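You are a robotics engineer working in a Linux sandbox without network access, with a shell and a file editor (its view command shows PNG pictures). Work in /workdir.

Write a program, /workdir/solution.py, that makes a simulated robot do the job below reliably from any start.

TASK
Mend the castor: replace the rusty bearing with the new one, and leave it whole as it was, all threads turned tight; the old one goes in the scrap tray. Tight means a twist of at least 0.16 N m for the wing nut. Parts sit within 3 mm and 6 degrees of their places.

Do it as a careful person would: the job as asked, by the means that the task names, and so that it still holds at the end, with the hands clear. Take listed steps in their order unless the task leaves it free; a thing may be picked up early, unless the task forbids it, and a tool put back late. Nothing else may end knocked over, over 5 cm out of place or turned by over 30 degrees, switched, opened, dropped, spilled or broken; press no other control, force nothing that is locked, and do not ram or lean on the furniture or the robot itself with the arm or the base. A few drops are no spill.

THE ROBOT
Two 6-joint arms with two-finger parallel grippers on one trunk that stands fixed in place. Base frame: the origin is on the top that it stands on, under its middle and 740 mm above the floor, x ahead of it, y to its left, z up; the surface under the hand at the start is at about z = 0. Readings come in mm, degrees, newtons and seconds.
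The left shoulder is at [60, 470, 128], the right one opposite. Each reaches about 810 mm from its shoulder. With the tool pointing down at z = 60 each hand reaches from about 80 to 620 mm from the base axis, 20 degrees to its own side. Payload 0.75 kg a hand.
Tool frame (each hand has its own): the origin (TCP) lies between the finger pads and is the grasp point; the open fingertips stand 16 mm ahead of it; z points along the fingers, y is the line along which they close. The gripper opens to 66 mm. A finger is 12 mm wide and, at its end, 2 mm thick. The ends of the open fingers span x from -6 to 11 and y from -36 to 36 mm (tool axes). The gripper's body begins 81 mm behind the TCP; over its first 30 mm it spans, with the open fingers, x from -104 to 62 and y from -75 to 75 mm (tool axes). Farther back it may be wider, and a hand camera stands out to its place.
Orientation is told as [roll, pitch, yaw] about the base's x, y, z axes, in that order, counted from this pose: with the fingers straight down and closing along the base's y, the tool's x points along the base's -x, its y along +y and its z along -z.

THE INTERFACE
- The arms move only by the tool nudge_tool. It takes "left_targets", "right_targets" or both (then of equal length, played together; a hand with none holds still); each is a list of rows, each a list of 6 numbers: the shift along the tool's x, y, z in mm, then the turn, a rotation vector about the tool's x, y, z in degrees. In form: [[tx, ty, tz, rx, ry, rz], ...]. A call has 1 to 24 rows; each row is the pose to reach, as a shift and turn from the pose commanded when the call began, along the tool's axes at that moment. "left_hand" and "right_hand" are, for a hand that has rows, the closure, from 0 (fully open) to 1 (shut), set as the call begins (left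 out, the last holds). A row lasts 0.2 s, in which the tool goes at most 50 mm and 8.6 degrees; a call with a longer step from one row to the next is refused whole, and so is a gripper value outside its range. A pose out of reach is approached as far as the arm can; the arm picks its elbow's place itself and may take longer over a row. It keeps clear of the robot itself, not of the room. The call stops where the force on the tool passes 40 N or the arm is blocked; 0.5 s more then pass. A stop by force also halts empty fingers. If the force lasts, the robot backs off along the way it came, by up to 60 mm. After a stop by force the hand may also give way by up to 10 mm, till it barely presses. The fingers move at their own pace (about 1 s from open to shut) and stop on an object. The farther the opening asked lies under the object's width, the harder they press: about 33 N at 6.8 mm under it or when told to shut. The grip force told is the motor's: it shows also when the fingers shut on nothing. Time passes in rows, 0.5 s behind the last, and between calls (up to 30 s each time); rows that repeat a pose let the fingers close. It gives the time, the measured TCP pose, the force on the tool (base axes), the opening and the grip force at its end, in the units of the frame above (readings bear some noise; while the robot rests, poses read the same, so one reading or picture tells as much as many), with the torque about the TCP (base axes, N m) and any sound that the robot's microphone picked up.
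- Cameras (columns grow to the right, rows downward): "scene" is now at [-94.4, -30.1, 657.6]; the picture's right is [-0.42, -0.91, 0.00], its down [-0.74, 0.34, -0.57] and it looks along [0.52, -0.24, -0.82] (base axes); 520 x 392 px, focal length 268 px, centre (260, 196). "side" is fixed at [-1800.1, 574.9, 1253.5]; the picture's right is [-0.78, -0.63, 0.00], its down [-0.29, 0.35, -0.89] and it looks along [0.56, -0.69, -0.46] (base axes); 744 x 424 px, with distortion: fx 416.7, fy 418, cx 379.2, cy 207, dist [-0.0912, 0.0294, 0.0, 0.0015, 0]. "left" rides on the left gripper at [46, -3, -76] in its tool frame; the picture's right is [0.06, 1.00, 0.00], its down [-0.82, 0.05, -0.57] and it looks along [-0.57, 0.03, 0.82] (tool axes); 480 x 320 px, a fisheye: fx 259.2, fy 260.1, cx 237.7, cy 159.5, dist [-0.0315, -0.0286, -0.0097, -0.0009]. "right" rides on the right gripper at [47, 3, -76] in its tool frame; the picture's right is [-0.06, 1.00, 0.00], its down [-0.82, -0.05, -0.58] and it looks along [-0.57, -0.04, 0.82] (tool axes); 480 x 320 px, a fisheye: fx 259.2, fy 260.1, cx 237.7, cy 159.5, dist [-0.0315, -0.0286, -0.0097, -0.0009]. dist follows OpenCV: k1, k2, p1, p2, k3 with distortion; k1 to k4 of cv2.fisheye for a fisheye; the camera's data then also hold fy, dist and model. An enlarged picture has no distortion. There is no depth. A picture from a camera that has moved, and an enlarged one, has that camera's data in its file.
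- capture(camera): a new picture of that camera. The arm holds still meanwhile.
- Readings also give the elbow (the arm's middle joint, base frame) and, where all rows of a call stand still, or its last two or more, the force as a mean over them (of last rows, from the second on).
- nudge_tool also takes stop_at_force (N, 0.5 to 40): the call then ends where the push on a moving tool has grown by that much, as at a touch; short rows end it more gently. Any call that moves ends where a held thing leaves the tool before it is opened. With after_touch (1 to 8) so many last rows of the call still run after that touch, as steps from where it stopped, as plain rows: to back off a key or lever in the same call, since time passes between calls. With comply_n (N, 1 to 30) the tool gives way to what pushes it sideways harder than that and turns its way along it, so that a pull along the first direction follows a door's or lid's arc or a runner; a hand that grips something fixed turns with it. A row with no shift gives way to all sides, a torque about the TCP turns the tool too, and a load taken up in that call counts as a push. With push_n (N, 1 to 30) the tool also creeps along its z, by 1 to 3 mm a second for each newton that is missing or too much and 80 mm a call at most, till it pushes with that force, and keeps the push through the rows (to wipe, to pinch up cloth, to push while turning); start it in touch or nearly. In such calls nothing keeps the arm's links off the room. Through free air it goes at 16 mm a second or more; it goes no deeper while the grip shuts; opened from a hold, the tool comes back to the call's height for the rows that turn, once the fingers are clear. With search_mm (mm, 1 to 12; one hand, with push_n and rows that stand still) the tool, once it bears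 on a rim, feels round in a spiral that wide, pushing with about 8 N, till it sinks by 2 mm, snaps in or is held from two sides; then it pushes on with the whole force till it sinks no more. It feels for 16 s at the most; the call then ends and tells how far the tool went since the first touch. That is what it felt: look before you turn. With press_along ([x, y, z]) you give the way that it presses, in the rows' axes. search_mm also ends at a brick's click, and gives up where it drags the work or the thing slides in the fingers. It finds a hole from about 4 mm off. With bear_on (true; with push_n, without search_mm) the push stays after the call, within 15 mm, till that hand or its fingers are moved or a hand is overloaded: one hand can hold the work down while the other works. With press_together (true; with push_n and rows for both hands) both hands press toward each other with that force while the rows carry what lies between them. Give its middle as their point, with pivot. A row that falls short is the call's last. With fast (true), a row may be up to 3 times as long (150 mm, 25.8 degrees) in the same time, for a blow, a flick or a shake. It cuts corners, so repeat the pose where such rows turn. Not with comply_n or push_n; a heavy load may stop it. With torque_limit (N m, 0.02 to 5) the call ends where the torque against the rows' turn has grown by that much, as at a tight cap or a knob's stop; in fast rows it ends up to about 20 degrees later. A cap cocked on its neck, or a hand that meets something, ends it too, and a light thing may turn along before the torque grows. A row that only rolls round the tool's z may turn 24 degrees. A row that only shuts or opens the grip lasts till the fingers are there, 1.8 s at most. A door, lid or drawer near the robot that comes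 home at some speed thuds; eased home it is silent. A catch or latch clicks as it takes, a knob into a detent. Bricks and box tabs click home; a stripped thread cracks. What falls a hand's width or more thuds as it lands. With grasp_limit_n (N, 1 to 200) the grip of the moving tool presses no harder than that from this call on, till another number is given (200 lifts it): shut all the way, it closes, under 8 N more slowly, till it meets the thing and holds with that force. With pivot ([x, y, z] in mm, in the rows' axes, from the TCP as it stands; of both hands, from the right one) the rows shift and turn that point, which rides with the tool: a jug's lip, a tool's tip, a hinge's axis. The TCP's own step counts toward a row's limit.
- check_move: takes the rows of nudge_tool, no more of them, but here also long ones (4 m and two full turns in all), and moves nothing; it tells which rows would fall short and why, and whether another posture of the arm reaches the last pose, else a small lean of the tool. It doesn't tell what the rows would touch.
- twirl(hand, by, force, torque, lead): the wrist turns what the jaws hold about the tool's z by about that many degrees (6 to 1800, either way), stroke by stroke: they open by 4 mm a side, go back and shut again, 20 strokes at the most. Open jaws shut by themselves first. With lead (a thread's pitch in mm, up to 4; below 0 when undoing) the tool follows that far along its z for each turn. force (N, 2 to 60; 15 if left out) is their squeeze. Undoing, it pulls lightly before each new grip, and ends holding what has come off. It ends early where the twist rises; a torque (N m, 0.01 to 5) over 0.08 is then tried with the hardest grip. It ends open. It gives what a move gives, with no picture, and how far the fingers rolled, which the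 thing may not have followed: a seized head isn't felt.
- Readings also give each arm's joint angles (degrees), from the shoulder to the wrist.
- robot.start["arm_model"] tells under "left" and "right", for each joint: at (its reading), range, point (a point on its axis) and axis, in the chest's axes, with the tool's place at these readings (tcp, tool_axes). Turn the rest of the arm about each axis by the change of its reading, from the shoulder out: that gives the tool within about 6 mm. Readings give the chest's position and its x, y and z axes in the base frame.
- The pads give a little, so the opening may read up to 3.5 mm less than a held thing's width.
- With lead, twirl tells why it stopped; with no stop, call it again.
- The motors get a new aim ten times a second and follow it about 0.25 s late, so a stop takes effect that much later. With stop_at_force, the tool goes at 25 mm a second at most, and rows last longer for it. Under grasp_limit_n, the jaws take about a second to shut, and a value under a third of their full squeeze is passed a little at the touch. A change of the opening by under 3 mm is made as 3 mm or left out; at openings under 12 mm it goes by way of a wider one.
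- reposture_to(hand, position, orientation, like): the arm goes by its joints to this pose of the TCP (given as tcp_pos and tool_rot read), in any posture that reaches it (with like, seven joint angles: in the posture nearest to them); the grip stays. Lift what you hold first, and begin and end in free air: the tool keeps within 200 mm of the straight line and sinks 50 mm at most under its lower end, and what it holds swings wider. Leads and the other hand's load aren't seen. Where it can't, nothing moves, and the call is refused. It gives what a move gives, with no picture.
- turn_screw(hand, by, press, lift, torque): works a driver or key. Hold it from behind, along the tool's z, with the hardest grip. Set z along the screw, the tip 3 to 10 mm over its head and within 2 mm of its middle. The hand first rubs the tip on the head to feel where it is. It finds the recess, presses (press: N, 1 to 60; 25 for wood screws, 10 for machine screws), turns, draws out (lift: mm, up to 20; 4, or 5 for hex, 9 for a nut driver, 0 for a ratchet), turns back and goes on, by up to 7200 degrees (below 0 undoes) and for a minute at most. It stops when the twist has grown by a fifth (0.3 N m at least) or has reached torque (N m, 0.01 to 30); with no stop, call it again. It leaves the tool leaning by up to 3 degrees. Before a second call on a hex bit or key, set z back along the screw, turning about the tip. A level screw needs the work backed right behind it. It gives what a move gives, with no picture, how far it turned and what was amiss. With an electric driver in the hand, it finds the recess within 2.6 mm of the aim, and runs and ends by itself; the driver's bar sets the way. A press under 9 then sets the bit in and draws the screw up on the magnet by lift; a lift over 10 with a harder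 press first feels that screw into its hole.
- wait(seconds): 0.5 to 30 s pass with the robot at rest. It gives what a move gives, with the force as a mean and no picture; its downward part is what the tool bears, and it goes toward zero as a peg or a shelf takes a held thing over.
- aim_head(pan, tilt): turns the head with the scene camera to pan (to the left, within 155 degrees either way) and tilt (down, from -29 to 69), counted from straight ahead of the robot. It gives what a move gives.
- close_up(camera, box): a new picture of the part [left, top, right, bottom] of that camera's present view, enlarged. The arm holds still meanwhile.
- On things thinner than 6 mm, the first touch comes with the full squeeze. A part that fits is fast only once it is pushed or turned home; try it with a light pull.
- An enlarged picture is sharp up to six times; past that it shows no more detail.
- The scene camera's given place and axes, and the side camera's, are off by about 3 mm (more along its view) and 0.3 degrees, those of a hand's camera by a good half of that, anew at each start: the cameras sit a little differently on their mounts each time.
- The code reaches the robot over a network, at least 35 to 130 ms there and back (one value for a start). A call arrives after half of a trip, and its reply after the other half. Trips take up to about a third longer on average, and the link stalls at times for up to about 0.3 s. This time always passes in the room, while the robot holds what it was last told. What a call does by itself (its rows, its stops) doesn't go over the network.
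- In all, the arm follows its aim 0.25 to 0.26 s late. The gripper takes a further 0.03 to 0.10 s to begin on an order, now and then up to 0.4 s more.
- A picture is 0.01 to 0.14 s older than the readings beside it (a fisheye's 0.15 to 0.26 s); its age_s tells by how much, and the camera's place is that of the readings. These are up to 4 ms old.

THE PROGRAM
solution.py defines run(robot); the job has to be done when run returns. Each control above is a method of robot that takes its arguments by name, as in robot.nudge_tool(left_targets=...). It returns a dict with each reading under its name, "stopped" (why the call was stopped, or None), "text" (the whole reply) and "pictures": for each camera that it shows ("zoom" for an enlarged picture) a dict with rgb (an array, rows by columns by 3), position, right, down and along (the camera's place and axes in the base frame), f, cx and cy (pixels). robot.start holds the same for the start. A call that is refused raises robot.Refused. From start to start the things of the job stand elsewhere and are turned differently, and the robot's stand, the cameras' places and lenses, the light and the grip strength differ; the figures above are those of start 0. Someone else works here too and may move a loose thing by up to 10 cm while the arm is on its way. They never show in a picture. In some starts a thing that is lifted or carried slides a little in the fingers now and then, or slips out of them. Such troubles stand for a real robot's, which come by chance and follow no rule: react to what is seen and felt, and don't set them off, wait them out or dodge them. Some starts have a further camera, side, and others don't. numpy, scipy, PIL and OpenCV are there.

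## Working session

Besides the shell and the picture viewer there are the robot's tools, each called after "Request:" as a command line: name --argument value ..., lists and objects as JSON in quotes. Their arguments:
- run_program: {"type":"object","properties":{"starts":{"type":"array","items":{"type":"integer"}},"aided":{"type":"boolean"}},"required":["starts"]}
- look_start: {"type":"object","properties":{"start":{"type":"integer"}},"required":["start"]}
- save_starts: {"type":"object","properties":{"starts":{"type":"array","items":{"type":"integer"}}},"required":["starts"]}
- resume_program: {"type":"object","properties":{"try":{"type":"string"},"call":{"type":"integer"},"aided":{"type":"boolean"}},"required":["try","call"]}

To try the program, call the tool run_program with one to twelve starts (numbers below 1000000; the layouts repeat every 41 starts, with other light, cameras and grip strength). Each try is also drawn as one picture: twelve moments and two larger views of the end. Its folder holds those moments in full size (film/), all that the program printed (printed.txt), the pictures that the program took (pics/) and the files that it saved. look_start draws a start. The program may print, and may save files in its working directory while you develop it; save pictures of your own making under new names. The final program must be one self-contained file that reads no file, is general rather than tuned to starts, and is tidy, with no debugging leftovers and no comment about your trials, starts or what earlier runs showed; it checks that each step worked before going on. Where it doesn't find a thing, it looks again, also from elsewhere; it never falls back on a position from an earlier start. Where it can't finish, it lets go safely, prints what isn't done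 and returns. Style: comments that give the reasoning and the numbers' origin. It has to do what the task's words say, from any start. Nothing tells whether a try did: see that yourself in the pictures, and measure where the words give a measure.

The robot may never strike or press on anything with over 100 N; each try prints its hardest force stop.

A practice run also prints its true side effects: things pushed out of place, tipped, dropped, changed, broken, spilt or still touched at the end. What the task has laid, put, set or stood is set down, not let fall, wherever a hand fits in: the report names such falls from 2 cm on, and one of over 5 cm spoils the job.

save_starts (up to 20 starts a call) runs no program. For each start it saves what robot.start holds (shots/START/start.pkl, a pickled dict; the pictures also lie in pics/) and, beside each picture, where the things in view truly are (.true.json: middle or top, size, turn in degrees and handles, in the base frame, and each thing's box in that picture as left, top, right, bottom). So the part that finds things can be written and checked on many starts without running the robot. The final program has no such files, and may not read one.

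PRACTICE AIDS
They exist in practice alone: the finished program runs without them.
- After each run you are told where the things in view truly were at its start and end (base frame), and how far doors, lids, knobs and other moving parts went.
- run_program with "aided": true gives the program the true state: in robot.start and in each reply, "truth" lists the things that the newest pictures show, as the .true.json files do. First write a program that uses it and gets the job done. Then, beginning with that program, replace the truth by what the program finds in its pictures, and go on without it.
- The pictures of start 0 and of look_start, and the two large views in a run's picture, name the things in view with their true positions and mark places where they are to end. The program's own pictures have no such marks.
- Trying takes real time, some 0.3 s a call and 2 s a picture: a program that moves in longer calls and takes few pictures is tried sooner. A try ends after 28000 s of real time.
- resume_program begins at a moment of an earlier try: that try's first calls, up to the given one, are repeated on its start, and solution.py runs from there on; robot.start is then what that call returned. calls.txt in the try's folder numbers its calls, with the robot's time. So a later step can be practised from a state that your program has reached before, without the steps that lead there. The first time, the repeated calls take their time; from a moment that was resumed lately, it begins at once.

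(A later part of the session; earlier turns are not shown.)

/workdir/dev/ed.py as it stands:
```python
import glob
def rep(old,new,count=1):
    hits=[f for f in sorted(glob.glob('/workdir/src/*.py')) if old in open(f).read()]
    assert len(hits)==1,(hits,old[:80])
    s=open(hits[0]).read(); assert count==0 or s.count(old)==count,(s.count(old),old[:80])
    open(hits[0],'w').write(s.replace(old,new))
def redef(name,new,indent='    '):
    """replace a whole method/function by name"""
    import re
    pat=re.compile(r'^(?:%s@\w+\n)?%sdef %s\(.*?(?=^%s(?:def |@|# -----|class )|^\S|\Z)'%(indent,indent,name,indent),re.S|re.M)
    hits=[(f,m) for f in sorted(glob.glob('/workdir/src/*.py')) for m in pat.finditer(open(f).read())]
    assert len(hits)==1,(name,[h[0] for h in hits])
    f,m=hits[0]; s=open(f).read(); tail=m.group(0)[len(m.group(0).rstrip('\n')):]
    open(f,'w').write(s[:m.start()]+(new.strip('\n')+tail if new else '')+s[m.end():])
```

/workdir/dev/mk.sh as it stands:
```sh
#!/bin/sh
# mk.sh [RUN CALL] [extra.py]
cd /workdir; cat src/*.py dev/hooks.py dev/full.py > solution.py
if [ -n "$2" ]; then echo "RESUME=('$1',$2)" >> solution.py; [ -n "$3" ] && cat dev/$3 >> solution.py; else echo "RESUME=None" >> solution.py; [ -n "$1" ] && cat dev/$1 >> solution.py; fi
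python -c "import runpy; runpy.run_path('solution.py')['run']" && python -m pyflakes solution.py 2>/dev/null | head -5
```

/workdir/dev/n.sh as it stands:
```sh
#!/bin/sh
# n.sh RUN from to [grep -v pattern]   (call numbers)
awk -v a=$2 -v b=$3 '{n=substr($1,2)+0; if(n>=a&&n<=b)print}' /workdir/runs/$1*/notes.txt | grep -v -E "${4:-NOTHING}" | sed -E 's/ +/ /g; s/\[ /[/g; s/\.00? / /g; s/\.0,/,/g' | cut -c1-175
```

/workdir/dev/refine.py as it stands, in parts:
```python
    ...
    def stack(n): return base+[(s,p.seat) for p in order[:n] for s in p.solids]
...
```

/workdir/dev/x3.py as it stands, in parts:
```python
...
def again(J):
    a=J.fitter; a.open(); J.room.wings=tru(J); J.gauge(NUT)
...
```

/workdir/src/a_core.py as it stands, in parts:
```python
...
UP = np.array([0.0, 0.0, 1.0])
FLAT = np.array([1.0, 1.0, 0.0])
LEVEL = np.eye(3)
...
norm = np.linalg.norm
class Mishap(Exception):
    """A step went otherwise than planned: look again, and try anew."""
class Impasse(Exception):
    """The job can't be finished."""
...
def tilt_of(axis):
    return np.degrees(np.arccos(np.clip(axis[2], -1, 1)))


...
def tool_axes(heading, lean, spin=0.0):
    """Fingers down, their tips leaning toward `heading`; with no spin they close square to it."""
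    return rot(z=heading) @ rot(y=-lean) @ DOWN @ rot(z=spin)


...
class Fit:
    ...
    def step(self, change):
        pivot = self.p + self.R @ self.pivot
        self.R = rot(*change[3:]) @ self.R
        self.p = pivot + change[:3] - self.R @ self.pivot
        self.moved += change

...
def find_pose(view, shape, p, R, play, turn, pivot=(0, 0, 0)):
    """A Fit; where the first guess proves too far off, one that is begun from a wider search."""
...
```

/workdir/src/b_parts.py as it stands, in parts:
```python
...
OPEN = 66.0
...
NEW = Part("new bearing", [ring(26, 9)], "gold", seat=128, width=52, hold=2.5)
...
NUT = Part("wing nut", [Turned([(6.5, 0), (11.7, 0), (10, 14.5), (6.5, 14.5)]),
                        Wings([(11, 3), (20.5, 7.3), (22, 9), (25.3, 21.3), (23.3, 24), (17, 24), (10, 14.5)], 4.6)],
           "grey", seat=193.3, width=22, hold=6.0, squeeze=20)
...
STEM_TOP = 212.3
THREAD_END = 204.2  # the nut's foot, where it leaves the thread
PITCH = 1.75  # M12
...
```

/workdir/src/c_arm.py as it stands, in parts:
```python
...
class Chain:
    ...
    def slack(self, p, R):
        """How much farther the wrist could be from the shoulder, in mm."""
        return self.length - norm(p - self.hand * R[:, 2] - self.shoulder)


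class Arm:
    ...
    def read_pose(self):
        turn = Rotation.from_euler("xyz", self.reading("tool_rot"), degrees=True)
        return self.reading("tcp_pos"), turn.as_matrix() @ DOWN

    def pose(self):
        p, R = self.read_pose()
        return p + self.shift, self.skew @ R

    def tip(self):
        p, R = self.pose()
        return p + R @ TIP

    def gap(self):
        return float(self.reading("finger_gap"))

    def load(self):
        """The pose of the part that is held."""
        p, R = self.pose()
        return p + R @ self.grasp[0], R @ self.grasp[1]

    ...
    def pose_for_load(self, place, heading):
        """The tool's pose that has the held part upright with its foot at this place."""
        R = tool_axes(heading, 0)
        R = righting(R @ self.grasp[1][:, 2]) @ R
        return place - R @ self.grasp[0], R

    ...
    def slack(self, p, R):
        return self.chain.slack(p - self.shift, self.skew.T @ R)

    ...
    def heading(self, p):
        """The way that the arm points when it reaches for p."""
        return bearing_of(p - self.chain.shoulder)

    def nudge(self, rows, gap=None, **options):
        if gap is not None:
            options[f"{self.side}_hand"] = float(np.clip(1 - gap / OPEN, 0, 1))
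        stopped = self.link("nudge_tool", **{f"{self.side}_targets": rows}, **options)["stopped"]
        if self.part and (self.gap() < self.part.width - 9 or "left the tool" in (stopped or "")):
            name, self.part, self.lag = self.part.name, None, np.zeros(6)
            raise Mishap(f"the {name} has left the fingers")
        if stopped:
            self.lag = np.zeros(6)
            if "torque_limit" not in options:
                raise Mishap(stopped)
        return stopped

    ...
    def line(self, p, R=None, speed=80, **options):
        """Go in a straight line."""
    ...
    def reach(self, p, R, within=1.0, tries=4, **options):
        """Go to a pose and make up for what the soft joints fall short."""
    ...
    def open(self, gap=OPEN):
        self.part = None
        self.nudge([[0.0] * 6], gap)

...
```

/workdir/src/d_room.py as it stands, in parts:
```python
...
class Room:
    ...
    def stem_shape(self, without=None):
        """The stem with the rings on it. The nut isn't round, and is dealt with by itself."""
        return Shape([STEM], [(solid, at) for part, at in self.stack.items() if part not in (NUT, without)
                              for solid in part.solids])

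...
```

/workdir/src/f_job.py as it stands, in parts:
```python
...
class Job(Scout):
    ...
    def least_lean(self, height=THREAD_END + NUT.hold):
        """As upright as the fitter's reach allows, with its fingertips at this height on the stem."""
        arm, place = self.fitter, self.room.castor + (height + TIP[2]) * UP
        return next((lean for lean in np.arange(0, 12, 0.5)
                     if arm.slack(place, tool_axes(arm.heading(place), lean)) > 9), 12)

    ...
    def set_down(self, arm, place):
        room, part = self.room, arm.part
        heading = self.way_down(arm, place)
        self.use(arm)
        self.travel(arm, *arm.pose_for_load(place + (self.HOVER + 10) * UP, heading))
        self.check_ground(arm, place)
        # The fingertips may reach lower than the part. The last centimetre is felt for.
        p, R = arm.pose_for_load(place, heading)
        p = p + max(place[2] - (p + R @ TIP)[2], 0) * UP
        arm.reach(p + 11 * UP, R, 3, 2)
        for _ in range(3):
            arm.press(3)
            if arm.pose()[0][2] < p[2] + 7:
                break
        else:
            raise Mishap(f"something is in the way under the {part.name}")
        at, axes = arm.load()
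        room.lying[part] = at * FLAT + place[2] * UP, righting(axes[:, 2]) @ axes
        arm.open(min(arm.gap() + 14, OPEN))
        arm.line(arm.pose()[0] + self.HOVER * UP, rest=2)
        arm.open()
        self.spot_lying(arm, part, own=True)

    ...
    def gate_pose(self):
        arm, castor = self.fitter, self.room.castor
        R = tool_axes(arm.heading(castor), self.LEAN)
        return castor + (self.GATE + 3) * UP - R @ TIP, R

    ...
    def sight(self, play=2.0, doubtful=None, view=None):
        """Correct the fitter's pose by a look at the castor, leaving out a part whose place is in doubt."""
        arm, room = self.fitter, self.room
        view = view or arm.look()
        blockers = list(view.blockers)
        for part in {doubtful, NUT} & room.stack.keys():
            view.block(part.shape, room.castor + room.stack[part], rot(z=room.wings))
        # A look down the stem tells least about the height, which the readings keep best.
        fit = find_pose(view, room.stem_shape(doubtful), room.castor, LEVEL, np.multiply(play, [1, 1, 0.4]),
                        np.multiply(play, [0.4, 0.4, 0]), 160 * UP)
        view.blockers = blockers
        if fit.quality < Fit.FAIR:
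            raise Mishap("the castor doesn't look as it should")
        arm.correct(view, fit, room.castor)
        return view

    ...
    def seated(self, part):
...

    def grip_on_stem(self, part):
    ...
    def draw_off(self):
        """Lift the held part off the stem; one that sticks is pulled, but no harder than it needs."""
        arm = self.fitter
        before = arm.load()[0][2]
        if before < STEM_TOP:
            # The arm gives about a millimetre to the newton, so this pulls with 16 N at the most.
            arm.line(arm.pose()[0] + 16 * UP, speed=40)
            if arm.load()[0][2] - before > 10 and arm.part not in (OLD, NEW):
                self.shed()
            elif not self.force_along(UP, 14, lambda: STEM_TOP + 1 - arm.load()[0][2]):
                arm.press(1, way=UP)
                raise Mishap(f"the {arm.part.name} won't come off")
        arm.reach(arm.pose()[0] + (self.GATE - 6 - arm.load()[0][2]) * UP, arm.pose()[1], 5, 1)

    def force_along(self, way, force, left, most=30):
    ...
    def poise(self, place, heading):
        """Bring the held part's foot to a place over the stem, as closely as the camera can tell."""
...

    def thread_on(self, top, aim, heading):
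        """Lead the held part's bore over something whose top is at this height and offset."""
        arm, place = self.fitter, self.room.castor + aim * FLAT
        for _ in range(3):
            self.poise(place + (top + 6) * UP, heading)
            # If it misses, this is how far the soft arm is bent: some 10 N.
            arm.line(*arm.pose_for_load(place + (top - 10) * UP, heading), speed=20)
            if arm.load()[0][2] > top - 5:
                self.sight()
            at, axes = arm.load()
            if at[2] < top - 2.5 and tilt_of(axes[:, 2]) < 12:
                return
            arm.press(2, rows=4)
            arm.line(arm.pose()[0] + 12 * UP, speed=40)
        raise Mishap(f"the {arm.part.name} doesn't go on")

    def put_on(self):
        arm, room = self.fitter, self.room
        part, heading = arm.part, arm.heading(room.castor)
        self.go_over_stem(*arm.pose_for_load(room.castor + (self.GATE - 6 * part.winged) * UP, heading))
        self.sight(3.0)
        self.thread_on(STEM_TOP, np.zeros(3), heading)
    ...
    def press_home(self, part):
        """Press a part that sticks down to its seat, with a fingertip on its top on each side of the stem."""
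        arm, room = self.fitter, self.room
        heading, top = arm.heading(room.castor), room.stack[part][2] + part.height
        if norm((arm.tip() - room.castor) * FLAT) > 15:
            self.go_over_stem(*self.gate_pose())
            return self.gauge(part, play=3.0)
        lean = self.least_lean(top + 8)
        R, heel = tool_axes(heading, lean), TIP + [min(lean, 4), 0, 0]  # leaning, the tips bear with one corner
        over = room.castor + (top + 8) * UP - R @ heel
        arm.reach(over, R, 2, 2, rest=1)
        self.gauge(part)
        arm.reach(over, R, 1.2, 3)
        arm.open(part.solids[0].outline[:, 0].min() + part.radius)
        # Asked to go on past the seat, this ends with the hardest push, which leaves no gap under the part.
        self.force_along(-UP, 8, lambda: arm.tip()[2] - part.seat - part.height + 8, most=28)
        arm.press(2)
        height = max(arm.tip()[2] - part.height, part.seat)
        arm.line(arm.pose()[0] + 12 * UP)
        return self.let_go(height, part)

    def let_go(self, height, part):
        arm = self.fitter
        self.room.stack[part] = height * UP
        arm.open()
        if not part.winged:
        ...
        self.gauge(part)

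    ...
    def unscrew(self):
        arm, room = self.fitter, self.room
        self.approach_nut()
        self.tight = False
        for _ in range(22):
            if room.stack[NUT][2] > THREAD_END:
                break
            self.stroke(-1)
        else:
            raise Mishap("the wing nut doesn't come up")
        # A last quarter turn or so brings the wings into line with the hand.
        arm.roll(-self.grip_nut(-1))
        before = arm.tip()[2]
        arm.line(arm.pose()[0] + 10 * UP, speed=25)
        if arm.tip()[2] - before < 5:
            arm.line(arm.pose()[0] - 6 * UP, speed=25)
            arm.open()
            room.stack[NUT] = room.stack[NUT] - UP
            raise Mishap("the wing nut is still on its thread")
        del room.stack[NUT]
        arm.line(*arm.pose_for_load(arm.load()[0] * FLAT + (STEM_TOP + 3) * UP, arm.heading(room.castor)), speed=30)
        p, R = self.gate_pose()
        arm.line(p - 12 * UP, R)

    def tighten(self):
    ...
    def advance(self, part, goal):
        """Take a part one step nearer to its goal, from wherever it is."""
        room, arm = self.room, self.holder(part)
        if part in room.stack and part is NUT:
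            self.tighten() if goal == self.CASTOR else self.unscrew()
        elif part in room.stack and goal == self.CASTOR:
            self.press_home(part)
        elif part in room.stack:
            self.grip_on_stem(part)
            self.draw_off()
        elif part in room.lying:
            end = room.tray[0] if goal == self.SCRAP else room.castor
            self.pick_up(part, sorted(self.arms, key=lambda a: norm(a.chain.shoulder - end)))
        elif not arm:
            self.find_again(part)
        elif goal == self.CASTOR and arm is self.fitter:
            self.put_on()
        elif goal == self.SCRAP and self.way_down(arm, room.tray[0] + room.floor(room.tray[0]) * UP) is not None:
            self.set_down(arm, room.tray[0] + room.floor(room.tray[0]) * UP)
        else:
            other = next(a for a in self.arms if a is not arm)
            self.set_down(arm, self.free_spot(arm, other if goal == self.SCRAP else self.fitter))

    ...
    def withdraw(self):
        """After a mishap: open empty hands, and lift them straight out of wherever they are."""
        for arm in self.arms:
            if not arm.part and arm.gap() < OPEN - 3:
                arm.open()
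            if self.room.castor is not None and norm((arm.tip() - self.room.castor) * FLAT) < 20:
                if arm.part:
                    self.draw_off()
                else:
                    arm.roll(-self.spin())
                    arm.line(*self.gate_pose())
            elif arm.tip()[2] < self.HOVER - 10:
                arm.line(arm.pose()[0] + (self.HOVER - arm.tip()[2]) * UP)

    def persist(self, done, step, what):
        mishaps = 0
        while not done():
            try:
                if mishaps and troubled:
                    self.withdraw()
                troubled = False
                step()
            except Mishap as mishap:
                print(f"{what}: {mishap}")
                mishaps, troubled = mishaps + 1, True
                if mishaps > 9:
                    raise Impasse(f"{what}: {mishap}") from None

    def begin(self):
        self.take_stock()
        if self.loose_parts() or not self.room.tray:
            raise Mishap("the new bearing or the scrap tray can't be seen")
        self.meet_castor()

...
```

```bash
cd /workdir/dev; cat > /tmp/e.py <<'E'
from ed import *
rep('''            if "torque_limit" not in options:
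                raise Mishap(stopped)''','''            if not {"torque_limit", "search_mm"} & options.keys():
                raise Mishap(stopped)''')
redef('press','''
    def press(self, force, rows=8, way=-UP, **options):
        """Creep along `way` till the hand presses with this force, or back till it does no more."""
        self.nudge([[0.0] * 6] * rows, push_n=force, press_along=(way @ self.read_pose()[1]).tolist(), **options)
''')
redef('thread_on','''
    def thread_on(self, top, aim, heading):
        """Lead the held part's bore over something whose top is at this height and offset."""
        arm, place = self.fitter, self.room.castor + aim * FLAT
        tight = arm.part is NEW
        for _ in range(2):
            self.poise(place + (top + 6) * UP, heading)
            # If it misses, this is how far the soft arm is bent: some 10 N.
            arm.line(*arm.pose_for_load(place + (top - 10) * UP, heading), speed=20)
            if arm.load()[0][2] > top - 5.5:
                # The bores have hardly a millimetre's play, and catch on the first turn of the thread.
                arm.press(14 if tight else 6, rows=2, search_mm=4)
                self.sight()
            at, axes = arm.load()
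            entered = at[2] < top - 4.5 or tight and at[2] < top and norm((at - place) * FLAT) < 1.5
            if entered and tilt_of(axes[:, 2]) < 12:
                return
            arm.press(2, rows=4)
            self.draw_off()
        raise Mishap(f"the {arm.part.name} doesn't go on")
''')
rep('''        # A look down the stem tells least about the height, which the readings keep best.
        fit = find_pose(view, room.stem_shape(doubtful), room.castor, LEVEL, np.multiply(play, [1, 1, 0.4]),
                        np.multiply(play, [0.4, 0.4, 0]), 160 * UP)''','''        # A look down the stem tells least about the height, above all past a part in the fingers.
        fit = find_pose(view, room.stem_shape(doubtful), room.castor, LEVEL,
                        np.multiply(play, [1, 1, 0.05 if arm.part else 0.4]), np.multiply(play, [0.4, 0.4, 0]), 160 * UP)''')
rep('''        for _ in range(3):
            arm.press(3)
            if arm.pose()[0][2] < p[2] + 7:
                break
        else:
            raise Mishap(f"something is in the way under the {part.name}")''','''        for _ in range(3):
            before = arm.pose()[0][2]
            arm.press(3)
            if arm.pose()[0][2] < p[2] + 4 or arm.pose()[0][2] > before - 1:
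                break
        if arm.pose()[0][2] > p[2] + 15:
            raise Mishap(f"something is in the way under the {part.name}")''')
rep('''        """As upright as the fitter's reach allows, with its fingertips at this height on the stem."""''','''        """As upright as the fitter can be at this height on the stem; at full stretch it would jerk."""''')
rep('''np.arange(0, 12, 0.5)
                     if arm.slack(place, tool_axes(arm.heading(place), lean)) > 9), 12)''','''np.arange(0, 10, 0.5)
                     if arm.slack(place, tool_axes(arm.heading(place), lean)) > 20), 10)''')
rep('''        arm.reach(arm.pose()[0] + (self.GATE - 6 - arm.load()[0][2]) * UP, arm.pose()[1], 5, 1)
''','''        if arm.part is NUT:
            # The upright hand is near the end of its reach here, so it leans again once the nut is clear.
            arm.reach(arm.pose()[0] + max(STEM_TOP + 3 - arm.load()[0][2], 0) * UP, arm.pose()[1], 2, 1)
            p, R = self.gate_pose()
            arm.line(p - 12 * UP, R)
        else:
            arm.reach(arm.pose()[0] + (self.GATE - 6 - arm.load()[0][2]) * UP, arm.pose()[1], 5, 1)
''')
rep('''        arm.line(*arm.pose_for_load(arm.load()[0] * FLAT + (STEM_TOP + 3) * UP, arm.heading(room.castor)), speed=30)
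        p, R = self.gate_pose()
        arm.line(p - 12 * UP, R)
''','''        self.draw_off()
''')
rep('''        if before < STEM_TOP:
            # The arm gives''','''        if before < STEM_TOP and arm.part is not NUT:
            # The arm gives''')
rep("if room.stack[NUT][2] > THREAD_END:","if room.stack[NUT][2] > THREAD_END + PITCH / 2:")
rep('''            if not arm.part and arm.gap() < OPEN - 3:
                arm.open()''','''            if arm.part in self.room.stack or not arm.part and arm.gap() < OPEN - 3:
                arm.open()''')
redef('persist','''
    def persist(self, done, step, what):
        """Take steps till it is done. Even by way of the other hand, that needs no more than five."""
        trouble, mishaps = None, 0
        for _ in range(30):
            try:
                if trouble:
                    self.withdraw()
                if done():
                    return
                trouble = None
                step()
            except Mishap as mishap:
                print(f"{what}: {mishap}")
                trouble, mishaps = mishap, mishaps + 1
                if mishaps == 10:
                    break
        raise Impasse(f"{what}: {trouble or 'it gets no further'}")
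''')
rep('''        height = max(arm.tip()[2] - part.height, part.seat)
        arm.line(arm.pose()[0] + 12 * UP)
        return self.let_go(height, part)''','''        height = max(arm.tip()[2] - part.height, part.seat)
        arm.line(arm.pose()[0] + 12 * UP)
        self.let_go(height, part)
        if not self.seated(part) and room.stack[part][2] + part.height > top - 2:
            # It is jammed rather than tight: off with it, and on again.
            self.grip_on_stem(part)
            self.draw_off()
        return None''')
E
PYTHONPATH=. python /tmp/e.py; cd ..; dev/mk.sh; grep -n "def withdraw" -A18 src/f_job.py
```

```text
534:    def withdraw(self):
535-        """After a mishap: open empty hands, and lift them straight out of wherever they are."""
536-        for arm in self.arms:
537-            if arm.part in self.room.stack or not arm.part and arm.gap() < OPEN - 3:
538-                arm.open()
539-            if self.room.castor is not None and norm((arm.tip() - self.room.castor) * FLAT) < 20:
540-                if arm.part:
541-                    self.draw_off()
542-                else:
543-                    arm.roll(-self.spin())
544-                    arm.line(*self.gate_pose())
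545-            elif arm.tip()[2] < self.HOVER - 10:
546-                arm.line(arm.pose()[0] + (self.HOVER - arm.tip()[2]) * UP)
547-
548-    def persist(self, done, step, what):
549-        """Take steps till it is done. Even by way of the other hand, that needs no more than five."""
550-        trouble, mishaps = None, 0
551-        for _ in range(30):
552-            try:
```

Request:
run_program --starts '[11,31,10,30]' --aided true

```text
start 11: the program ran to its end; ended at 1124 s after 711 calls; force stops 0; side effects: castor nut is still touched; picture: runs/049_start11/film.png
truly, at the start (base frame, mm): new bearing middle [191.0, -237.0, 5.0], turned 100.0 degrees; top race middle [350.0, 20.0, 141.0], turned -90.0 degrees; dust cover middle [350.0, 20.0, 151.0], turned -90.0 degrees; steel sleeve middle [350.0, 20.0, 172.0], turned -90.0 degrees; red bumper middle [350.0, 20.0, 168.0], turned -90.0 degrees; thick washer middle [350.0, 20.0, 190.0], turned -90.0 degrees; wing nut middle [350.0, 20.0, 206.0], turned -90.0 degrees; rusty bearing middle [350.0, 20.0, 133.0], turned -90.0 degrees; castor scrap top [315.0, -187.0, 4.0], turned -175.0 degrees; letter o tile middle [320.0, 465.0, 29.0], turned -90.0 degrees; rupee tile middle [235.0, 465.0, 29.0], turned -90.0 degrees; figure nine tile middle [320.0, 535.0, 29.0], turned -90.0 degrees; letter y tile middle [235.0, 535.0, 29.0], turned -90.0 degrees; figure one tile middle [405.0, 535.0, 29.0], turned -90.0 degrees; letter i tile middle [320.0, 605.0, 29.0], turned -90.0 degrees; tile stand middle [320.0, 535.0, 8.0], turned -90.0 degrees
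truly, at the end (base frame, mm): new bearing middle [350.0, 20.0, 133.0], turned 132.0 degrees; top race middle [350.0, 20.0, 141.0], turned -89.0 degrees; dust cover middle [350.0, 20.0, 151.0], turned -81.0 degrees; steel sleeve middle [350.0, 19.0, 172.0], turned -80.0 degrees; red bumper middle [349.0, 19.0, 168.0], turned -90.0 degrees; thick washer middle [350.0, 19.0, 190.0], turned -60.0 degrees; wing nut middle [359.0, 152.0, 68.0], turned -61.0 degrees; rusty bearing middle [321.0, -183.0, 9.0], turned 129.0 degrees; castor scrap top [315.0, -187.0, 4.0], turned -175.0 degrees; letter o tile middle [320.0, 465.0, 29.0], turned -90.0 degrees; rupee tile middle [235.0, 465.0, 29.0], turned -90.0 degrees; scrap tray middle [315.0, -187.0, 14.0], turned -175.0 degrees; figure nine tile middle [320.0, 535.0, 29.0], turned -90.0 degrees; figure one tile middle [405.0, 535.0, 29.0], turned -90.0 degrees; tile stand middle [320.0, 535.0, 8.0], turned -90.0 degrees; letter y tile middle [235.0, 535.0, 29.0], turned -90.0 degrees
Putting the wing nut aside: the fingers are 28 mm apart on the wing nut
Putting the wing nut aside: the fingers are 28 mm apart on the wing nut
Putting the wing nut aside: the wing nut is still on its thread
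Putting the wing nut aside: the fingers are 16 mm apart on the wing nut
Putting the steel sleeve aside: the dust cover clings to the steel sleeve
Putting the steel sleeve aside: the dust cover clings to the steel sleeve
   [495] stopped: stopped in row 2 (left hand): it sank and bears again, or is held from two sides; the commanded pose is now the measured one
   [625] stopped: stopped in row 2 (left hand): it sank and bears again, or is held from two sides; the commanded pose is now the measured one
   [665] stopped: stopped in row 2 (left hand): it sank and bears again, or is held from two sides; the commanded pose is now the measured one
Putting the wing nut on the castor: a pose is out of reach
Putting the wing nut on the castor: a pose is out of reach
Putting the wing nut on the castor: a pose is out of reach
Putting the wing nut on the castor: a pose is out of reach
Putting the wing nut on the castor: a pose is out of reach
Putting the wing nut on the castor: a pose is out of reach
Putting the wing nut on the castor: a pose is out of reach
Putting the wing nut on the castor: a pose is out of reach
Putting the wing nut on the castor: a pose is out of reach
Putting the wing nut on the castor: a pose is out of reach
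Traceback (most recent call last):
  File "solution.py", line 1845, in run
    main(J)
    ~~~~^^^
  File "solution.py", line 1849, in main
    def main(J): J.mend()
                 ~~~~~~^^
  File "solution.py", line 1749, in mend
    self.persist(lambda: self.is_done(part, goal), lambda: self.advance(part, goal), f"Putting the {part.name} {goal}")
    ~~~~~~~~~~~~^^^^^^^^^^^^^^^^^^^^^^^^^^^^^^^^^^^^^^^^^^^^^^^^^^^^^^^^^^^^^^^^^^^^^^^^^^^^^^^^^^^^^^^^^^^^^^^^^^^^^^^
  File "solution.py", line 1737, in persist
    raise Impasse(f"{what}: {trouble or 'it gets no further'}")
<run_path>.Impasse: Putting the wing nut on the castor: a pose is out of reach
left [('wing nut', 'on the castor')] calls 711 pics 135 real 1561 cpu 46

start 31: the program ran to its end; ended at 558 s after 348 calls; force stops 0; side effects: none; picture: runs/049_start31/film.png
truly, at the start (base frame, mm): new bearing middle [436.0, 76.0, 5.0], turned 11.0 degrees; top race middle [350.0, 70.0, 141.0], turned -90.0 degrees; dust cover middle [350.0, 70.0, 151.0], turned -90.0 degrees; steel sleeve middle [350.0, 70.0, 172.0], turned -90.0 degrees; red bumper middle [350.0, 70.0, 168.0], turned -90.0 degrees; thick washer middle [350.0, 70.0, 190.0], turned -90.0 degrees; wing nut middle [350.0, 70.0, 206.0], turned -90.0 degrees; rusty bearing middle [350.0, 70.0, 133.0], turned -90.0 degrees; castor scrap top [290.0, -212.0, 4.0], turned 103.0 degrees; letter o tile middle [320.0, 515.0, 29.0], turned -90.0 degrees; rupee tile middle [235.0, 515.0, 29.0], turned -90.0 degrees; figure nine tile middle [320.0, 585.0, 29.0], turned -90.0 degrees; letter y tile middle [235.0, 585.0, 29.0], turned -90.0 degrees; figure one tile middle [405.0, 585.0, 29.0], turned -90.0 degrees; tile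 stand middle [320.0, 585.0, 8.0], turned -90.0 degrees; letter i tile middle [320.0, 655.0, 29.0], turned -90.0 degrees
truly, at the end (base frame, mm): new bearing middle [436.0, 76.0, 5.0], turned 11.0 degrees; top race middle [151.0, 19.0, 4.0], turned -145.0 degrees; dust cover middle [151.0, 143.0, 6.0], turned -96.0 degrees; steel sleeve middle [448.0, 228.0, 15.0], turned -51.0 degrees; red bumper middle [254.0, 182.0, 11.0], turned -91.0 degrees; thick washer middle [357.0, 215.0, 3.0], turned -74.0 degrees; wing nut middle [223.0, 77.0, 12.0], turned -66.0 degrees; rusty bearing middle [293.0, -213.0, 9.0], turned -143.0 degrees; castor scrap top [290.0, -212.0, 4.0], turned 103.0 degrees; scrap tray middle [290.0, -212.0, 14.0], turned 103.0 degrees; leaflet middle [529.0, -262.0, 133.0], turned -82.0 degrees; rupee tile middle [235.0, 515.0, 29.0], turned -90.0 degrees; letter o tile middle [320.0, 515.0, 29.0], turned -90.0 degrees; letter y tile middle [235.0, 585.0, 29.0], turned -90.0 degrees; figure nine tile middle [320.0, 585.0, 29.0], turned -90.0 degrees; tile stand middle [320.0, 585.0, 8.0], turned -90.0 degrees
Putting the new bearing on the castor: no hand can get at the new bearing
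Putting the new bearing on the castor: no hand can get at the new bearing
Putting the new bearing on the castor: no hand can get at the new bearing
Putting the new bearing on the castor: no hand can get at the new bearing
Putting the new bearing on the castor: no hand can get at the new bearing
Putting the new bearing on the castor: no hand can get at the new bearing
Putting the new bearing on the castor: no hand can get at the new bearing
Putting the new bearing on the castor: no hand can get at the new bearing
Putting the new bearing on the castor: no hand can get at the new bearing
Putting the new bearing on the castor: no hand can get at the new bearing
Traceback (most recent call last):
  File "solution.py", line 1845, in run
    main(J)
    ~~~~^^^
  File "solution.py", line 1849, in main
    def main(J): J.mend()
                 ~~~~~~^^
  File "solution.py", line 1749, in mend
    self.persist(lambda: self.is_done(part, goal), lambda: self.advance(part, goal), f"Putting the {part.name} {goal}")
    ~~~~~~~~~~~~^^^^^^^^^^^^^^^^^^^^^^^^^^^^^^^^^^^^^^^^^^^^^^^^^^^^^^^^^^^^^^^^^^^^^^^^^^^^^^^^^^^^^^^^^^^^^^^^^^^^^^^
  File "solution.py", line 1737, in persist
    raise Impasse(f"{what}: {trouble or 'it gets no further'}")
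<run_path>.Impasse: Putting the new bearing on the castor: no hand can get at the new bearing
left [('new bearing', 'on the castor')] calls 348 pics 66 real 654 cpu 35

start 10: the program ran to its end; ended at 1307 s after 679 calls; force stops 0; side effects: none; picture: runs/049_start10/film.png
truly, at the start (base frame, mm): new bearing middle [243.0, 62.0, 5.0], turned -71.0 degrees; top race middle [350.0, 70.0, 141.0], turned -90.0 degrees; dust cover middle [350.0, 70.0, 151.0], turned -90.0 degrees; red bumper middle [350.0, 70.0, 168.0], turned -90.0 degrees; thick washer middle [350.0, 70.0, 190.0], turned -90.0 degrees; wing nut middle [350.0, 70.0, 206.0], turned -90.0 degrees; rusty bearing middle [350.0, 70.0, 133.0], turned -90.0 degrees; castor scrap top [311.0, -158.0, 4.0], turned 107.0 degrees; green pump head middle [277.0, -660.0, 14.0], turned -90.0 degrees; pump spring middle [410.0, -705.0, 34.0], turned -90.0 degrees; leaflet middle [555.0, -249.0, 133.0], turned -85.0 degrees; screw collar middle [290.0, -745.0, 14.0], turned -90.0 degrees; draining block middle [410.0, -735.0, 20.0], turned -90.0 degrees; pump plunger middle [410.0, -760.0, 41.0], turned -90.0 degrees; scrap tray middle [311.0, -158.0, 14.0], turned 107.0 degrees
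truly, at the end (base frame, mm): new bearing middle [351.0, 70.0, 209.0], turned -79.0 degrees; top race middle [137.0, 14.0, 4.0], turned -155.0 degrees; dust cover middle [390.0, 298.0, 6.0], turned -64.0 degrees; steel sleeve middle [137.0, 135.0, 15.0], turned -101.0 degrees; red bumper middle [240.0, 195.0, 11.0], turned -93.0 degrees; thick washer middle [453.0, 240.0, 3.0], turned -71.0 degrees; wing nut middle [346.0, 211.0, 12.0], turned -45.0 degrees; rusty bearing middle [304.0, -161.0, 9.0], turned -158.0 degrees; castor scrap top [305.0, -156.0, 4.0], turned 106.0 degrees; rupee tile middle [235.0, 515.0, 29.0], turned -90.0 degrees; letter o tile middle [320.0, 515.0, 29.0], turned -90.0 degrees; letter y tile middle [235.0, 585.0, 29.0], turned -90.0 degrees; figure nine tile middle [320.0, 585.0, 29.0], turned -90.0 degrees; tile stand middle [320.0, 585.0, 8.0], turned -90.0 degrees; scrap tray middle [305.0, -156.0, 14.0], turned 106.0 degrees; figure one tile middle [405.0, 585.0, 29.0], turned -90.0 degrees
Putting the wing nut aside: the wing nut is still on its thread
Putting the new bearing on the castor: the new bearing isn't on the stem
Putting the new bearing on the castor: the castor doesn't look as it should
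Putting the new bearing on the castor: the castor doesn't look as it should
Putting the new bearing on the castor: the castor doesn't look as it should
Putting the new bearing on the castor: the castor doesn't look as it should
Putting the new bearing on the castor: the castor doesn't look as it should
Putting the new bearing on the castor: the castor doesn't look as it should
Putting the new bearing on the castor: the castor doesn't look as it should
Putting the new bearing on the castor: the castor doesn't look as it should
Putting the new bearing on the castor: the castor doesn't look as it should
Traceback (most recent call last):
  File "solution.py", line 1845, in run
    main(J)
    ~~~~^^^
  File "solution.py", line 1849, in main
    def main(J): J.mend()
                 ~~~~~~^^
  File "solution.py", line 1749, in mend
    self.persist(lambda: self.is_done(part, goal), lambda: self.advance(part, goal), f"Putting the {part.name} {goal}")
    ~~~~~~~~~~~~^^^^^^^^^^^^^^^^^^^^^^^^^^^^^^^^^^^^^^^^^^^^^^^^^^^^^^^^^^^^^^^^^^^^^^^^^^^^^^^^^^^^^^^^^^^^^^^^^^^^^^^
  File "solution.py", line 1737, in persist
    raise Impasse(f"{what}: {trouble or 'it gets no further'}")
<run_path>.Impasse: Putting the new bearing on the castor: the castor doesn't look as it should
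left [('new bearing', 'on the castor')] calls 679 pics 173 real 1478 cpu 117

start 30: the program ran to its end; ended at 1183 s after 734 calls; force stops 0; side effects: none; picture: runs/049_start30/film.png
truly, at the start (base frame, mm): new bearing middle [496.0, 33.0, 5.0], turned 175.0 degrees; top race middle [350.0, 70.0, 141.0], turned -90.0 degrees; dust cover middle [350.0, 70.0, 151.0], turned -90.0 degrees; red bumper middle [350.0, 70.0, 168.0], turned -90.0 degrees; thick washer middle [350.0, 70.0, 190.0], turned -90.0 degrees; wing nut middle [350.0, 70.0, 206.0], turned -90.0 degrees; rusty bearing middle [350.0, 70.0, 133.0], turned -90.0 degrees; castor scrap top [218.0, -66.0, 4.0], turned 42.0 degrees; green pump head middle [277.0, -660.0, 14.0], turned -90.0 degrees; leaflet middle [531.0, -303.0, 133.0], turned -109.0 degrees; pump spring middle [410.0, -705.0, 34.0], turned -90.0 degrees; screw collar middle [290.0, -745.0, 14.0], turned -90.0 degrees; draining block middle [410.0, -735.0, 20.0], turned -90.0 degrees; pump plunger middle [410.0, -760.0, 41.0], turned -90.0 degrees; scrap tray middle [218.0, -66.0, 14.0], turned 42.0 degrees
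truly, at the end (base frame, mm): new bearing middle [350.0, 69.0, 133.0], turned 168.0 degrees; top race middle [350.0, 69.0, 141.0], turned -91.0 degrees; dust cover middle [350.0, 70.0, 151.0], turned -81.0 degrees; red bumper middle [351.0, 69.0, 168.0], turned -91.0 degrees; thick washer middle [350.0, 70.0, 190.0], turned -90.0 degrees; wing nut middle [350.0, 70.0, 206.0], turned 123.0 degrees; rusty bearing middle [216.0, -61.0, 9.0], turned 151.0 degrees; castor scrap top [213.0, -62.0, 4.0], turned 41.0 degrees; rupee tile middle [235.0, 515.0, 29.0], turned -90.0 degrees; letter o tile middle [320.0, 515.0, 29.0], turned -90.0 degrees; letter y tile middle [235.0, 585.0, 29.0], turned -90.0 degrees; figure nine tile middle [320.0, 585.0, 29.0], turned -90.0 degrees; tile stand middle [320.0, 585.0, 8.0], turned -90.0 degrees; leaflet middle [531.0, -303.0, 133.0], turned -109.0 degrees; figure one tile middle [405.0, 585.0, 29.0], turned -90.0 degrees; letter p tile middle [235.0, 655.0, 29.0], turned -90.0 degrees
Putting the new bearing on the castor: the new bearing has been moved
   [343] stopped: stopped in row 2 (left hand): it sank and bears again, or is held from two sides; the commanded pose is now the measured one
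   [528] stopped: stopped in row 2 (left hand): it sank and bears again, or is held from two sides; the commanded pose is now the measured one
   [610] stopped: stopped in row 2 (left hand): it sank and bears again, or is held from two sides; the commanded pose is now the measured one
   [720] stopped: stopped in row 13 (left hand): the torque grew by the amount asked; the commanded pose is now the measured one
   [728] stopped: stopped in row 12 (left hand): the torque grew by the amount asked; the commanded pose is now the measured one
left [] calls 734 pics 131 real 1507 cpu 49
```

```bash
cd /workdir; grep -E "STEP|MISHAP" runs/049_start10/notes.txt | cut -c1-130 | sed -n '17,30p'; n=$(grep -E "STEP new bearing held" runs/049_start10/notes.txt | head -1 | sed -E 's/^\[([0-9]+)\].*/\1/'); dev/n.sh 049_start10 $n $((n+50)) 'wing nut q|identify|trim|shift' | cut -c1-165 | head -90
```

```text
[400] == STEP new bearing lying -> on the castor t 621 cpu 29
[413] == STEP new bearing held -> on the castor t 640 cpu 29
[446] !! MISHAP the new bearing isn't on the stem gauge<let_go<put_on<advance
[448] == STEP new bearing lost -> on the castor t 708 cpu 33
[451] !! MISHAP the castor doesn't look as it should sight<gauge<find_again<advance
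[452] == STEP new bearing lost -> on the castor t 716 cpu 34
[482] !! MISHAP the castor doesn't look as it should sight<gauge<find_again<advance
[483] == STEP new bearing lost -> on the castor t 792 cpu 44
[510] !! MISHAP the castor doesn't look as it should sight<gauge<find_again<advance
[511] == STEP new bearing lost -> on the castor t 866 cpu 55
[538] !! MISHAP the castor doesn't look as it should sight<gauge<find_again<advance
[539] == STEP new bearing lost -> on the castor t 939 cpu 65
[566] !! MISHAP the castor doesn't look as it should sight<gauge<find_again<advance
[567] == STEP new bearing lost -> on the castor t 1012 cpu 74
[413] l line<pick_up 6 tip [248.1 62.4 60.1] F [0. 1. -8.] Tz 0.10 gap 49.70 j7 19 
[413] == STEP new bearing held -> on the castor t 640 cpu 29
[414] l swing<travel 12 tip [299.8 141.7 255.6] F [-1. -1. -5.] Tz 0.10 gap 49.70 j7 -1 
[415] l swing<travel 10 tip [355.6 68. 244.7] F [-8. 11. -8.] Tz -0.09 gap 49.70 j7 -0 
[416] fit 68 check_load<sight new bearing q 0.91 moved [-0.5 -0.4 -0. 0.2 0. -0. ] p [355.5 68.6 242. ] tilt 0.3 TRUE [350, 69, 246.0] 242 -73 0
[416] fit 68 sight<put_on Turned q 0.64 moved [0. 0. -0. -0.2 -0.1 0. ] p [355.4 69.6 -0. ] tilt 0.2
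[416] fit 68 sight<put_on Turned q 0.65 moved [-0. 0.1 -0. -0.3 -0.2 -0. ] p [355.6 69.4 -0. ] tilt 0.4
[416] fit 68 sight<put_on Turned q 0.64 moved [-0. 0. -0. -0.1 -0.1 0. ] p [355.7 69.3 -0. ] tilt 0.5
[416] fit 68 sight<put_on Turned q 0.63 moved [-0.1 0.2 -0.2 -0.5 -0.4 -0. ] p [356. 68.9 -0.2] tilt 0.6
[416] fit 68 sight<put_on Turned q 0.64 moved [-0. 0. -0. -0. -0. -0.] p [356. 68.8 -0.2] tilt 0.7
[417] l line<reach 5 tip [357.9 67.2 222. ] F [10. -12. 4.] Tz -0.10 gap 49.70 j7 -0 
[421] fit 69 check_load<sight new bearing q 0.91 moved [0.1 0.2 -0. -0. -0. 0. ] p [353.3 68.6 218.4] tilt 0 TRUE [348, 69, 223.0] 218 -73 0
[421] fit 69 sight<poise Turned q 0.61 moved [0.1 -0.2 -0. 0. 0.2 -0. ] p [354.6 70.1 -0. ] tilt 0.2
[421] fit 69 sight<poise Turned q 0.62 moved [0.1 -0.2 -0. 0. 0.3 -0. ] p [354.4 70.1 -0. ] tilt 0.3
[421] fit 69 sight<poise Turned q 0.63 moved [0. -0. -0. -0. 0.1 -0. ] p [354.3 70.1 -0. ] tilt 0.3
[421] fit 69 sight<poise Turned q 0.63 moved [0.2 -0.2 -0.1 0. 0.4 -0. ] p [354.2 70.1 -0.1] tilt 0.4
[421] fit 69 sight<poise Turned q 0.62 moved [0. -0. -0. 0. 0. -0.] p [354.2 70.1 -0.1] tilt 0.4
[426] fit 70 check_load<sight new bearing q 0.90 moved [0. -0.2 0. -0.1 -0.1 -0. ] p [354.4 71.4 217.2] tilt 0.2 TRUE [349, 72, 222.0] 217 -73 0
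[426] fit 70 sight<poise Turned q 0.65 moved [0.3 -0.1 -0. 0. -0. -0. ] p [355.5 70.1 -0. ] tilt 0.0
[426] fit 70 sight<poise Turned q 0.65 moved [0.3 -0.2 -0. 0.1 -0.1 -0. ] p [355.7 70.3 -0. ] tilt 0.2
[426] fit 70 sight<poise Turned q 0.65 moved [-0. -0. -0. 0. -0. -0.] p [355.8 70.3 -0. ] tilt 0.2
[426] fit 70 sight<poise Turned q 0.65 moved [0.3 -0.2 -0. 0.1 -0.1 -0. ] p [355.8 70.3 -0. ] tilt 0.2
[426] fit 70 sight<poise Turned q 0.66 moved [0. -0. -0. 0. -0. -0.] p [355.8 70.3 -0. ] tilt 0.2
[431] fit 71 check_load<sight new bearing q 0.89 moved [-0.2 -0.1 0. 0.2 0.1 0. ] p [353.8 70.1 216.7] tilt 0.3 TRUE [349, 70, 221.0] 216 -73 0
[431] fit 71 sight<poise Turned q 0.64 moved [-0.2 0.1 -0. -0. 0.1 -0. ] p [354.7 70.2 -0. ] tilt 0.1
[431] fit 71 sight<poise Turned q 0.64 moved [-0.2 0.1 -0. -0. 0.1 -0. ] p [354.7 70.2 -0. ] tilt 0.1
[431] fit 71 sight<poise Turned q 0.64 moved [0. -0. -0. -0. 0. -0.] p [354.6 70.2 -0. ] tilt 0.1
[431] fit 71 sight<poise Turned q 0.64 moved [-0.2 0. -0.1 -0. 0.1 -0. ] p [354.6 70.2 -0.1] tilt 0.1
[431] fit 71 sight<poise Turned q 0.64 moved [0. -0. -0. -0. 0. -0.] p [354.6 70.2 -0.1] tilt 0.1
[436] fit 72 check_load<sight new bearing q 0.91 moved [0.1 0.1 -0.1 -0. -0.1 0. ] p [355.3 70.7 216.2] tilt 0.5 TRUE [350, 71, 221.0] 216 -73 1
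[436] fit 72 sight<poise Turned q 0.62 moved [0.1 0.1 -0. 0. -0.1 -0. ] p [355.3 70.3 -0. ] tilt 0.1
[436] fit 72 sight<poise Turned q 0.62 moved [0.1 0.1 -0. 0. -0.1 -0. ] p [355.4 70.3 -0. ] tilt 0.1
[436] fit 72 sight<poise Turned q 0.61 moved [-0. -0. -0. 0. -0. -0.] p [355.5 70.4 -0. ] tilt 0.1
[436] fit 72 sight<poise Turned q 0.61 moved [0.1 0. -0.1 0. -0.1 -0. ] p [355.4 70.4 -0. ] tilt 0.1
[436] fit 72 sight<poise Turned q 0.61 moved [-0. -0. -0. 0. -0. -0.] p [355.4 70.4 -0.1] tilt 0.1
[437] l line<thread_on 6 tip [354.8 68.7 211.3] F [3. -3. 8.] Tz 0.03 gap 49.70 j7 -1 
[438] l press<thread_on 2 tip [355.7 69.2 206.9] F [5. -14. 15.] Tz -0.03 gap 49.40 j7 -4 14
[439] fit 73 check_load<sight new bearing q 0.87 moved [-0.2 0.4 0.6 1.8 1.1 -0. ] p [355.5 70.2 204.9] tilt 1.3 TRUE [350, 71, 209.0] 204 -75 2
[439] fit 73 sight<thread_on Turned q 0.69 moved [0.2 -0.6 -0. 0.3 0.3 -0. ] p [354.5 70.6 0. ] tilt 0.4
[440] l press<force_along 14 tip [355.4 70. 206.9] F [6. -15. 16.] Tz -0.01 gap 49.40 j7 -4 4
[441] l press<force_along 14 tip [355.3 70.1 206.8] F [5. -14. 15.] Tz 0.01 gap 49.40 j7 -4 10
[442] l press<force_along 14 tip [355.4 70. 206.7] F [3. -12. 23.] Tz 0.07 gap 49.40 j7 -4 16
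[443] l press<put_on 6 tip [355.4 70.1 206.6] F [-2. -5. 6.] Tz 0.03 gap 49.40 j7 -4 3
[444] l open<let_go 1 tip [358.3 80.5 193.6] F [-0. -2. 4.] Tz 0.05 gap 65.80 j7 -4 
[445] l line<let_go 7 tip [356.4 85. 202.4] F [-11. 11. -18.] Tz -0.05 gap 65.90 j7 -4 
[446] fit 74 sight<gauge Turned q 0.75 moved [0.8 -0.1 -0.6 0.3 0.1 -0. ] p [355.6 70.9 -0.6] tilt 0.3
[446] fit 74 gauge<let_go new bearing q 0.31 moved [-0.9 0.1 -2.8 0.1 0.1 0. ] p [354.2 70.4 201.8] tilt 0.1 TRUE [351, 70, 209.0] 197 -79 18
[446] fit 74 gauge<let_go new bearing q 0.31 moved [-0.9 0.1 -2.8 0.1 0.1 0. ] p [354.2 70.4 201.8] tilt 0.1 TRUE [351, 70, 209.0] 197 -79 18
[446] fit 74 gauge<let_go new bearing q 0.27 moved [1.8 -1. 1.1 0. 0. 0. ] p [356.9 69.2 129.1] tilt 0 TRUE [351, 70, 209.0] 197 -79 18
[446] fit 74 gauge<let_go new bearing q 0.24 moved [1.1 -0.3 0.4 -0. 0. 0. ] p [356.2 69.9 132.4] tilt 0 TRUE [351, 70, 209.0] 197 -79 18
[446] fit 74 gauge<let_go new bearing q 0.22 moved [0.7 0.7 -0.4 -0. -0. -0. ] p [355.8 70.9 135.6] tilt 0 TRUE [351, 70, 209.0] 197 -79 18
[446] fit 74 gauge<let_go new bearing q 0.23 moved [-0.1 1.2 -0.7 -0. -0. -0. ] p [355. 71.4 139.3] tilt 0.1 TRUE [351, 70, 209.0] 197 -79 18
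[446] fit 74 gauge<let_go new bearing q 0.23 moved [-0.2 1.4 -1.1 -0. -0. -0. ] p [354.9 71.6 142.9] tilt 0 TRUE [351, 70, 209.0] 197 -79 18
[446] fit 74 gauge<let_go new bearing q 0.13 moved [0.7 1. -1. -0. 0. -0. ] p [355.8 71.2 147. ] tilt 0 TRUE [351, 70, 209.0] 197 -79 18
[446] fit 74 gauge<let_go new bearing q 0.19 moved [1.2 0.3 0.1 -0. -0. -0. ] p [356.3 70.5 152.1] tilt 0 TRUE [351, 70, 209.0] 197 -79 18
[446] fit 74 gauge<let_go new bearing q 0.15 moved [1.1 -0.2 0.8 -0. -0. -0. ] p [356.2 70. 156.8] tilt 0 TRUE [351, 70, 209.0] 197 -79 18
[446] fit 74 gauge<let_go new bearing q 0.10 moved [0.2 -0.2 0.3 -0. 0. 0. ] p [355.3 70. 160.3] tilt 0 TRUE [351, 70, 209.0] 197 -79 18
[446] fit 74 gauge<let_go new bearing q 0.17 moved [0.2 0.1 0.8 -0. -0.1 -0. ] p [355.3 70.3 164.8] tilt 0.1 TRUE [351, 70, 209.0] 197 -79 18
[446] fit 74 gauge<let_go new bearing q 0.19 moved [0.3 0. -0.2 -0. 0. 0. ] p [355.4 70.2 167.8] tilt 0 TRUE [351, 70, 209.0] 197 -79 18
[446] fit 74 gauge<let_go new bearing q 0.16 moved [0.5 0.2 -0.3 -0. 0. -0. ] p [355.5 70.4 171.7] tilt 0 TRUE [351, 70, 209.0] 197 -79 18
[446] fit 74 gauge<let_go new bearing q 0.15 moved [0.5 -0.3 0.3 -0. 0. -0. ] p [355.6 69.9 176.3] tilt 0 TRUE [351, 70, 209.0] 197 -79 18
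[446] fit 74 gauge<let_go new bearing q 0.13 moved [0.5 0.3 0.6 0. -0. -0. ] p [355.5 70.5 180.6] tilt 0 TRUE [351, 70, 209.0] 197 -79 18
[446] fit 74 gauge<let_go new bearing q 0.23 moved [0.4 0.2 0.2 0. -0.1 -0. ] p [355.5 70.4 184.2] tilt 0.1 TRUE [351, 70, 209.0] 197 -79 18
[446] fit 74 gauge<let_go new bearing q 0.21 moved [-0.3 0.1 -0.6 0. 0. 0. ] p [354.8 70.3 187.4] tilt 0 TRUE [351, 70, 209.0] 197 -79 18
[446] fit 74 gauge<let_go new bearing q 0.25 moved [1.4 -0.1 3.1 -0. -0. 0. ] p [356.5 70.1 195.1] tilt 0 TRUE [351, 70, 209.0] 197 -79 18
[446] fit 74 gauge<let_go new bearing q 0.28 moved [1.1 0.1 0.7 -0.1 -0. -0. ] p [356.2 70.3 196.7] tilt 0.1 TRUE [351, 70, 209.0] 197 -79 18
[446] fit 74 gauge<let_go new bearing q 0.36 moved [0.1 -0.6 0.5 0. 0. -0. ] p [355.2 69.6 200.5] tilt 0 TRUE [351, 70, 209.0] 197 -79 18
[446] fit 74 gauge<let_go new bearing q 0.31 moved [-0.9 0.1 -2.3 0.1 0.1 0. ] p [354.2 70.3 201.7] tilt 0.1 TRUE [351, 70, 209.0] 197 -79 18
[446] fit 74 gauge<let_go new bearing q 0.34 moved [-0.2 0.9 -2.4 -0. -0. -0. ] p [354.9 71.1 205.6] tilt 0 TRUE [351, 70, 209.0] 197 -79 18
[446] !! MISHAP the new bearing isn't on the stem gauge<let_go<put_on<advance
[447] l roll<withdraw 1 tip [355.3 85.7 203.4] F [-4. 2. -10.] Tz -0.32 gap 66 j7 -3 
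[448] l line<withdraw 6 tip [362.8 72.4 251.8] F [-5. 6. -4.] Tz -0.06 gap 65.50 j7 0 
[448] == STEP new bearing lost -> on the castor t 708 cpu 33
[449] l line<reach 4 tip [356.9 68.8 249.6] F [1. -2. 3.] Tz 0.09 gap 65.50 j7 0 
[451] fit 75 sight<gauge Turned q 0.25 moved [1.5 0.5 0. 0.1 -0.3 -0. ] p [357.4 71.1 0. ] tilt 0.3
[451] fit 75 sight<gauge Turned q 0.22 moved [0.2 2.1 0.8 1.4 0.7 -0. ] p [353.3 76.1 0.8] tilt 1.6
[451] fit 75 sight<gauge Turned q 0.24 moved [-0.1 0.1 0.1 0.2 0. -0. ] p [353.1 76.9 0.9] tilt 1.8
[451] fit 75 sight<gauge Turned q 0.26 moved [2.1 0.4 3.2 -1.5 -2.7 0. ] p [364.6 66.4 3.5] tilt 3.0
[451] fit 75 sight<gauge Turned q 0.27 moved [-0.1 0. 0.2 -0.1 -0. -0. ] p [364.6 66.2 3.7] tilt 3.1
[451] !! MISHAP the castor doesn't look as it should sight<gauge<find_again<advance
[452] l swing<travel 18 tip [238.4 379. 307.2] F [3. -5. 4.] Tz 0.15 gap 65.50 j7 -3 
[452] == STEP new bearing lost -> on the castor t 716 cpu 34
[455] fit 77 find_tray<take_stock Box q 0.68 moved [-0.4 -1.3 -0. -0. 0. -0.1] p [310.7 -159.4 -0. ] tilt 0 yaw -74
[456] l swing<travel 18 tip [454.3 239.7 212.1] F [-11. 4. -5.] Tz 0.09 gap 65.50 j7 -65 
[457] fit 78 hand_views<take_stock Box q 0.77 moved [7.7 -4.3 3.1 -0.3 -0. 0.4] p [362.8 65.4 3.1] tilt 0.3 yaw -90
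[458] l swing<travel 11 tip [382.6 323. 215.8] F [9. -4. 4.] Tz 0.08 gap 65.50 j7 -74 
[459] fit 79 hand_views<take_stock Box q 0.71 moved [11.7 -1.5 -0.4 -0.1 0.5 0.5] p [366. 68.5 -0.4] tilt 0.6 yaw -90
[460] l swing<travel 18 tip [237.6 378.8 306.2] F [3. 2. 4.] Tz -0.11 gap 65.50 j7 -2 
[461] r swing<travel 4 tip [241.8 -375.3 301.2] F [-4. 0. -7.] Tz -0.04 gap 66 j7 0 
[462] r open<use 1 tip [241.9 -375.3 301.3] F [-5. 0. -7.] Tz -0.07 gap 66 j7 0 
```

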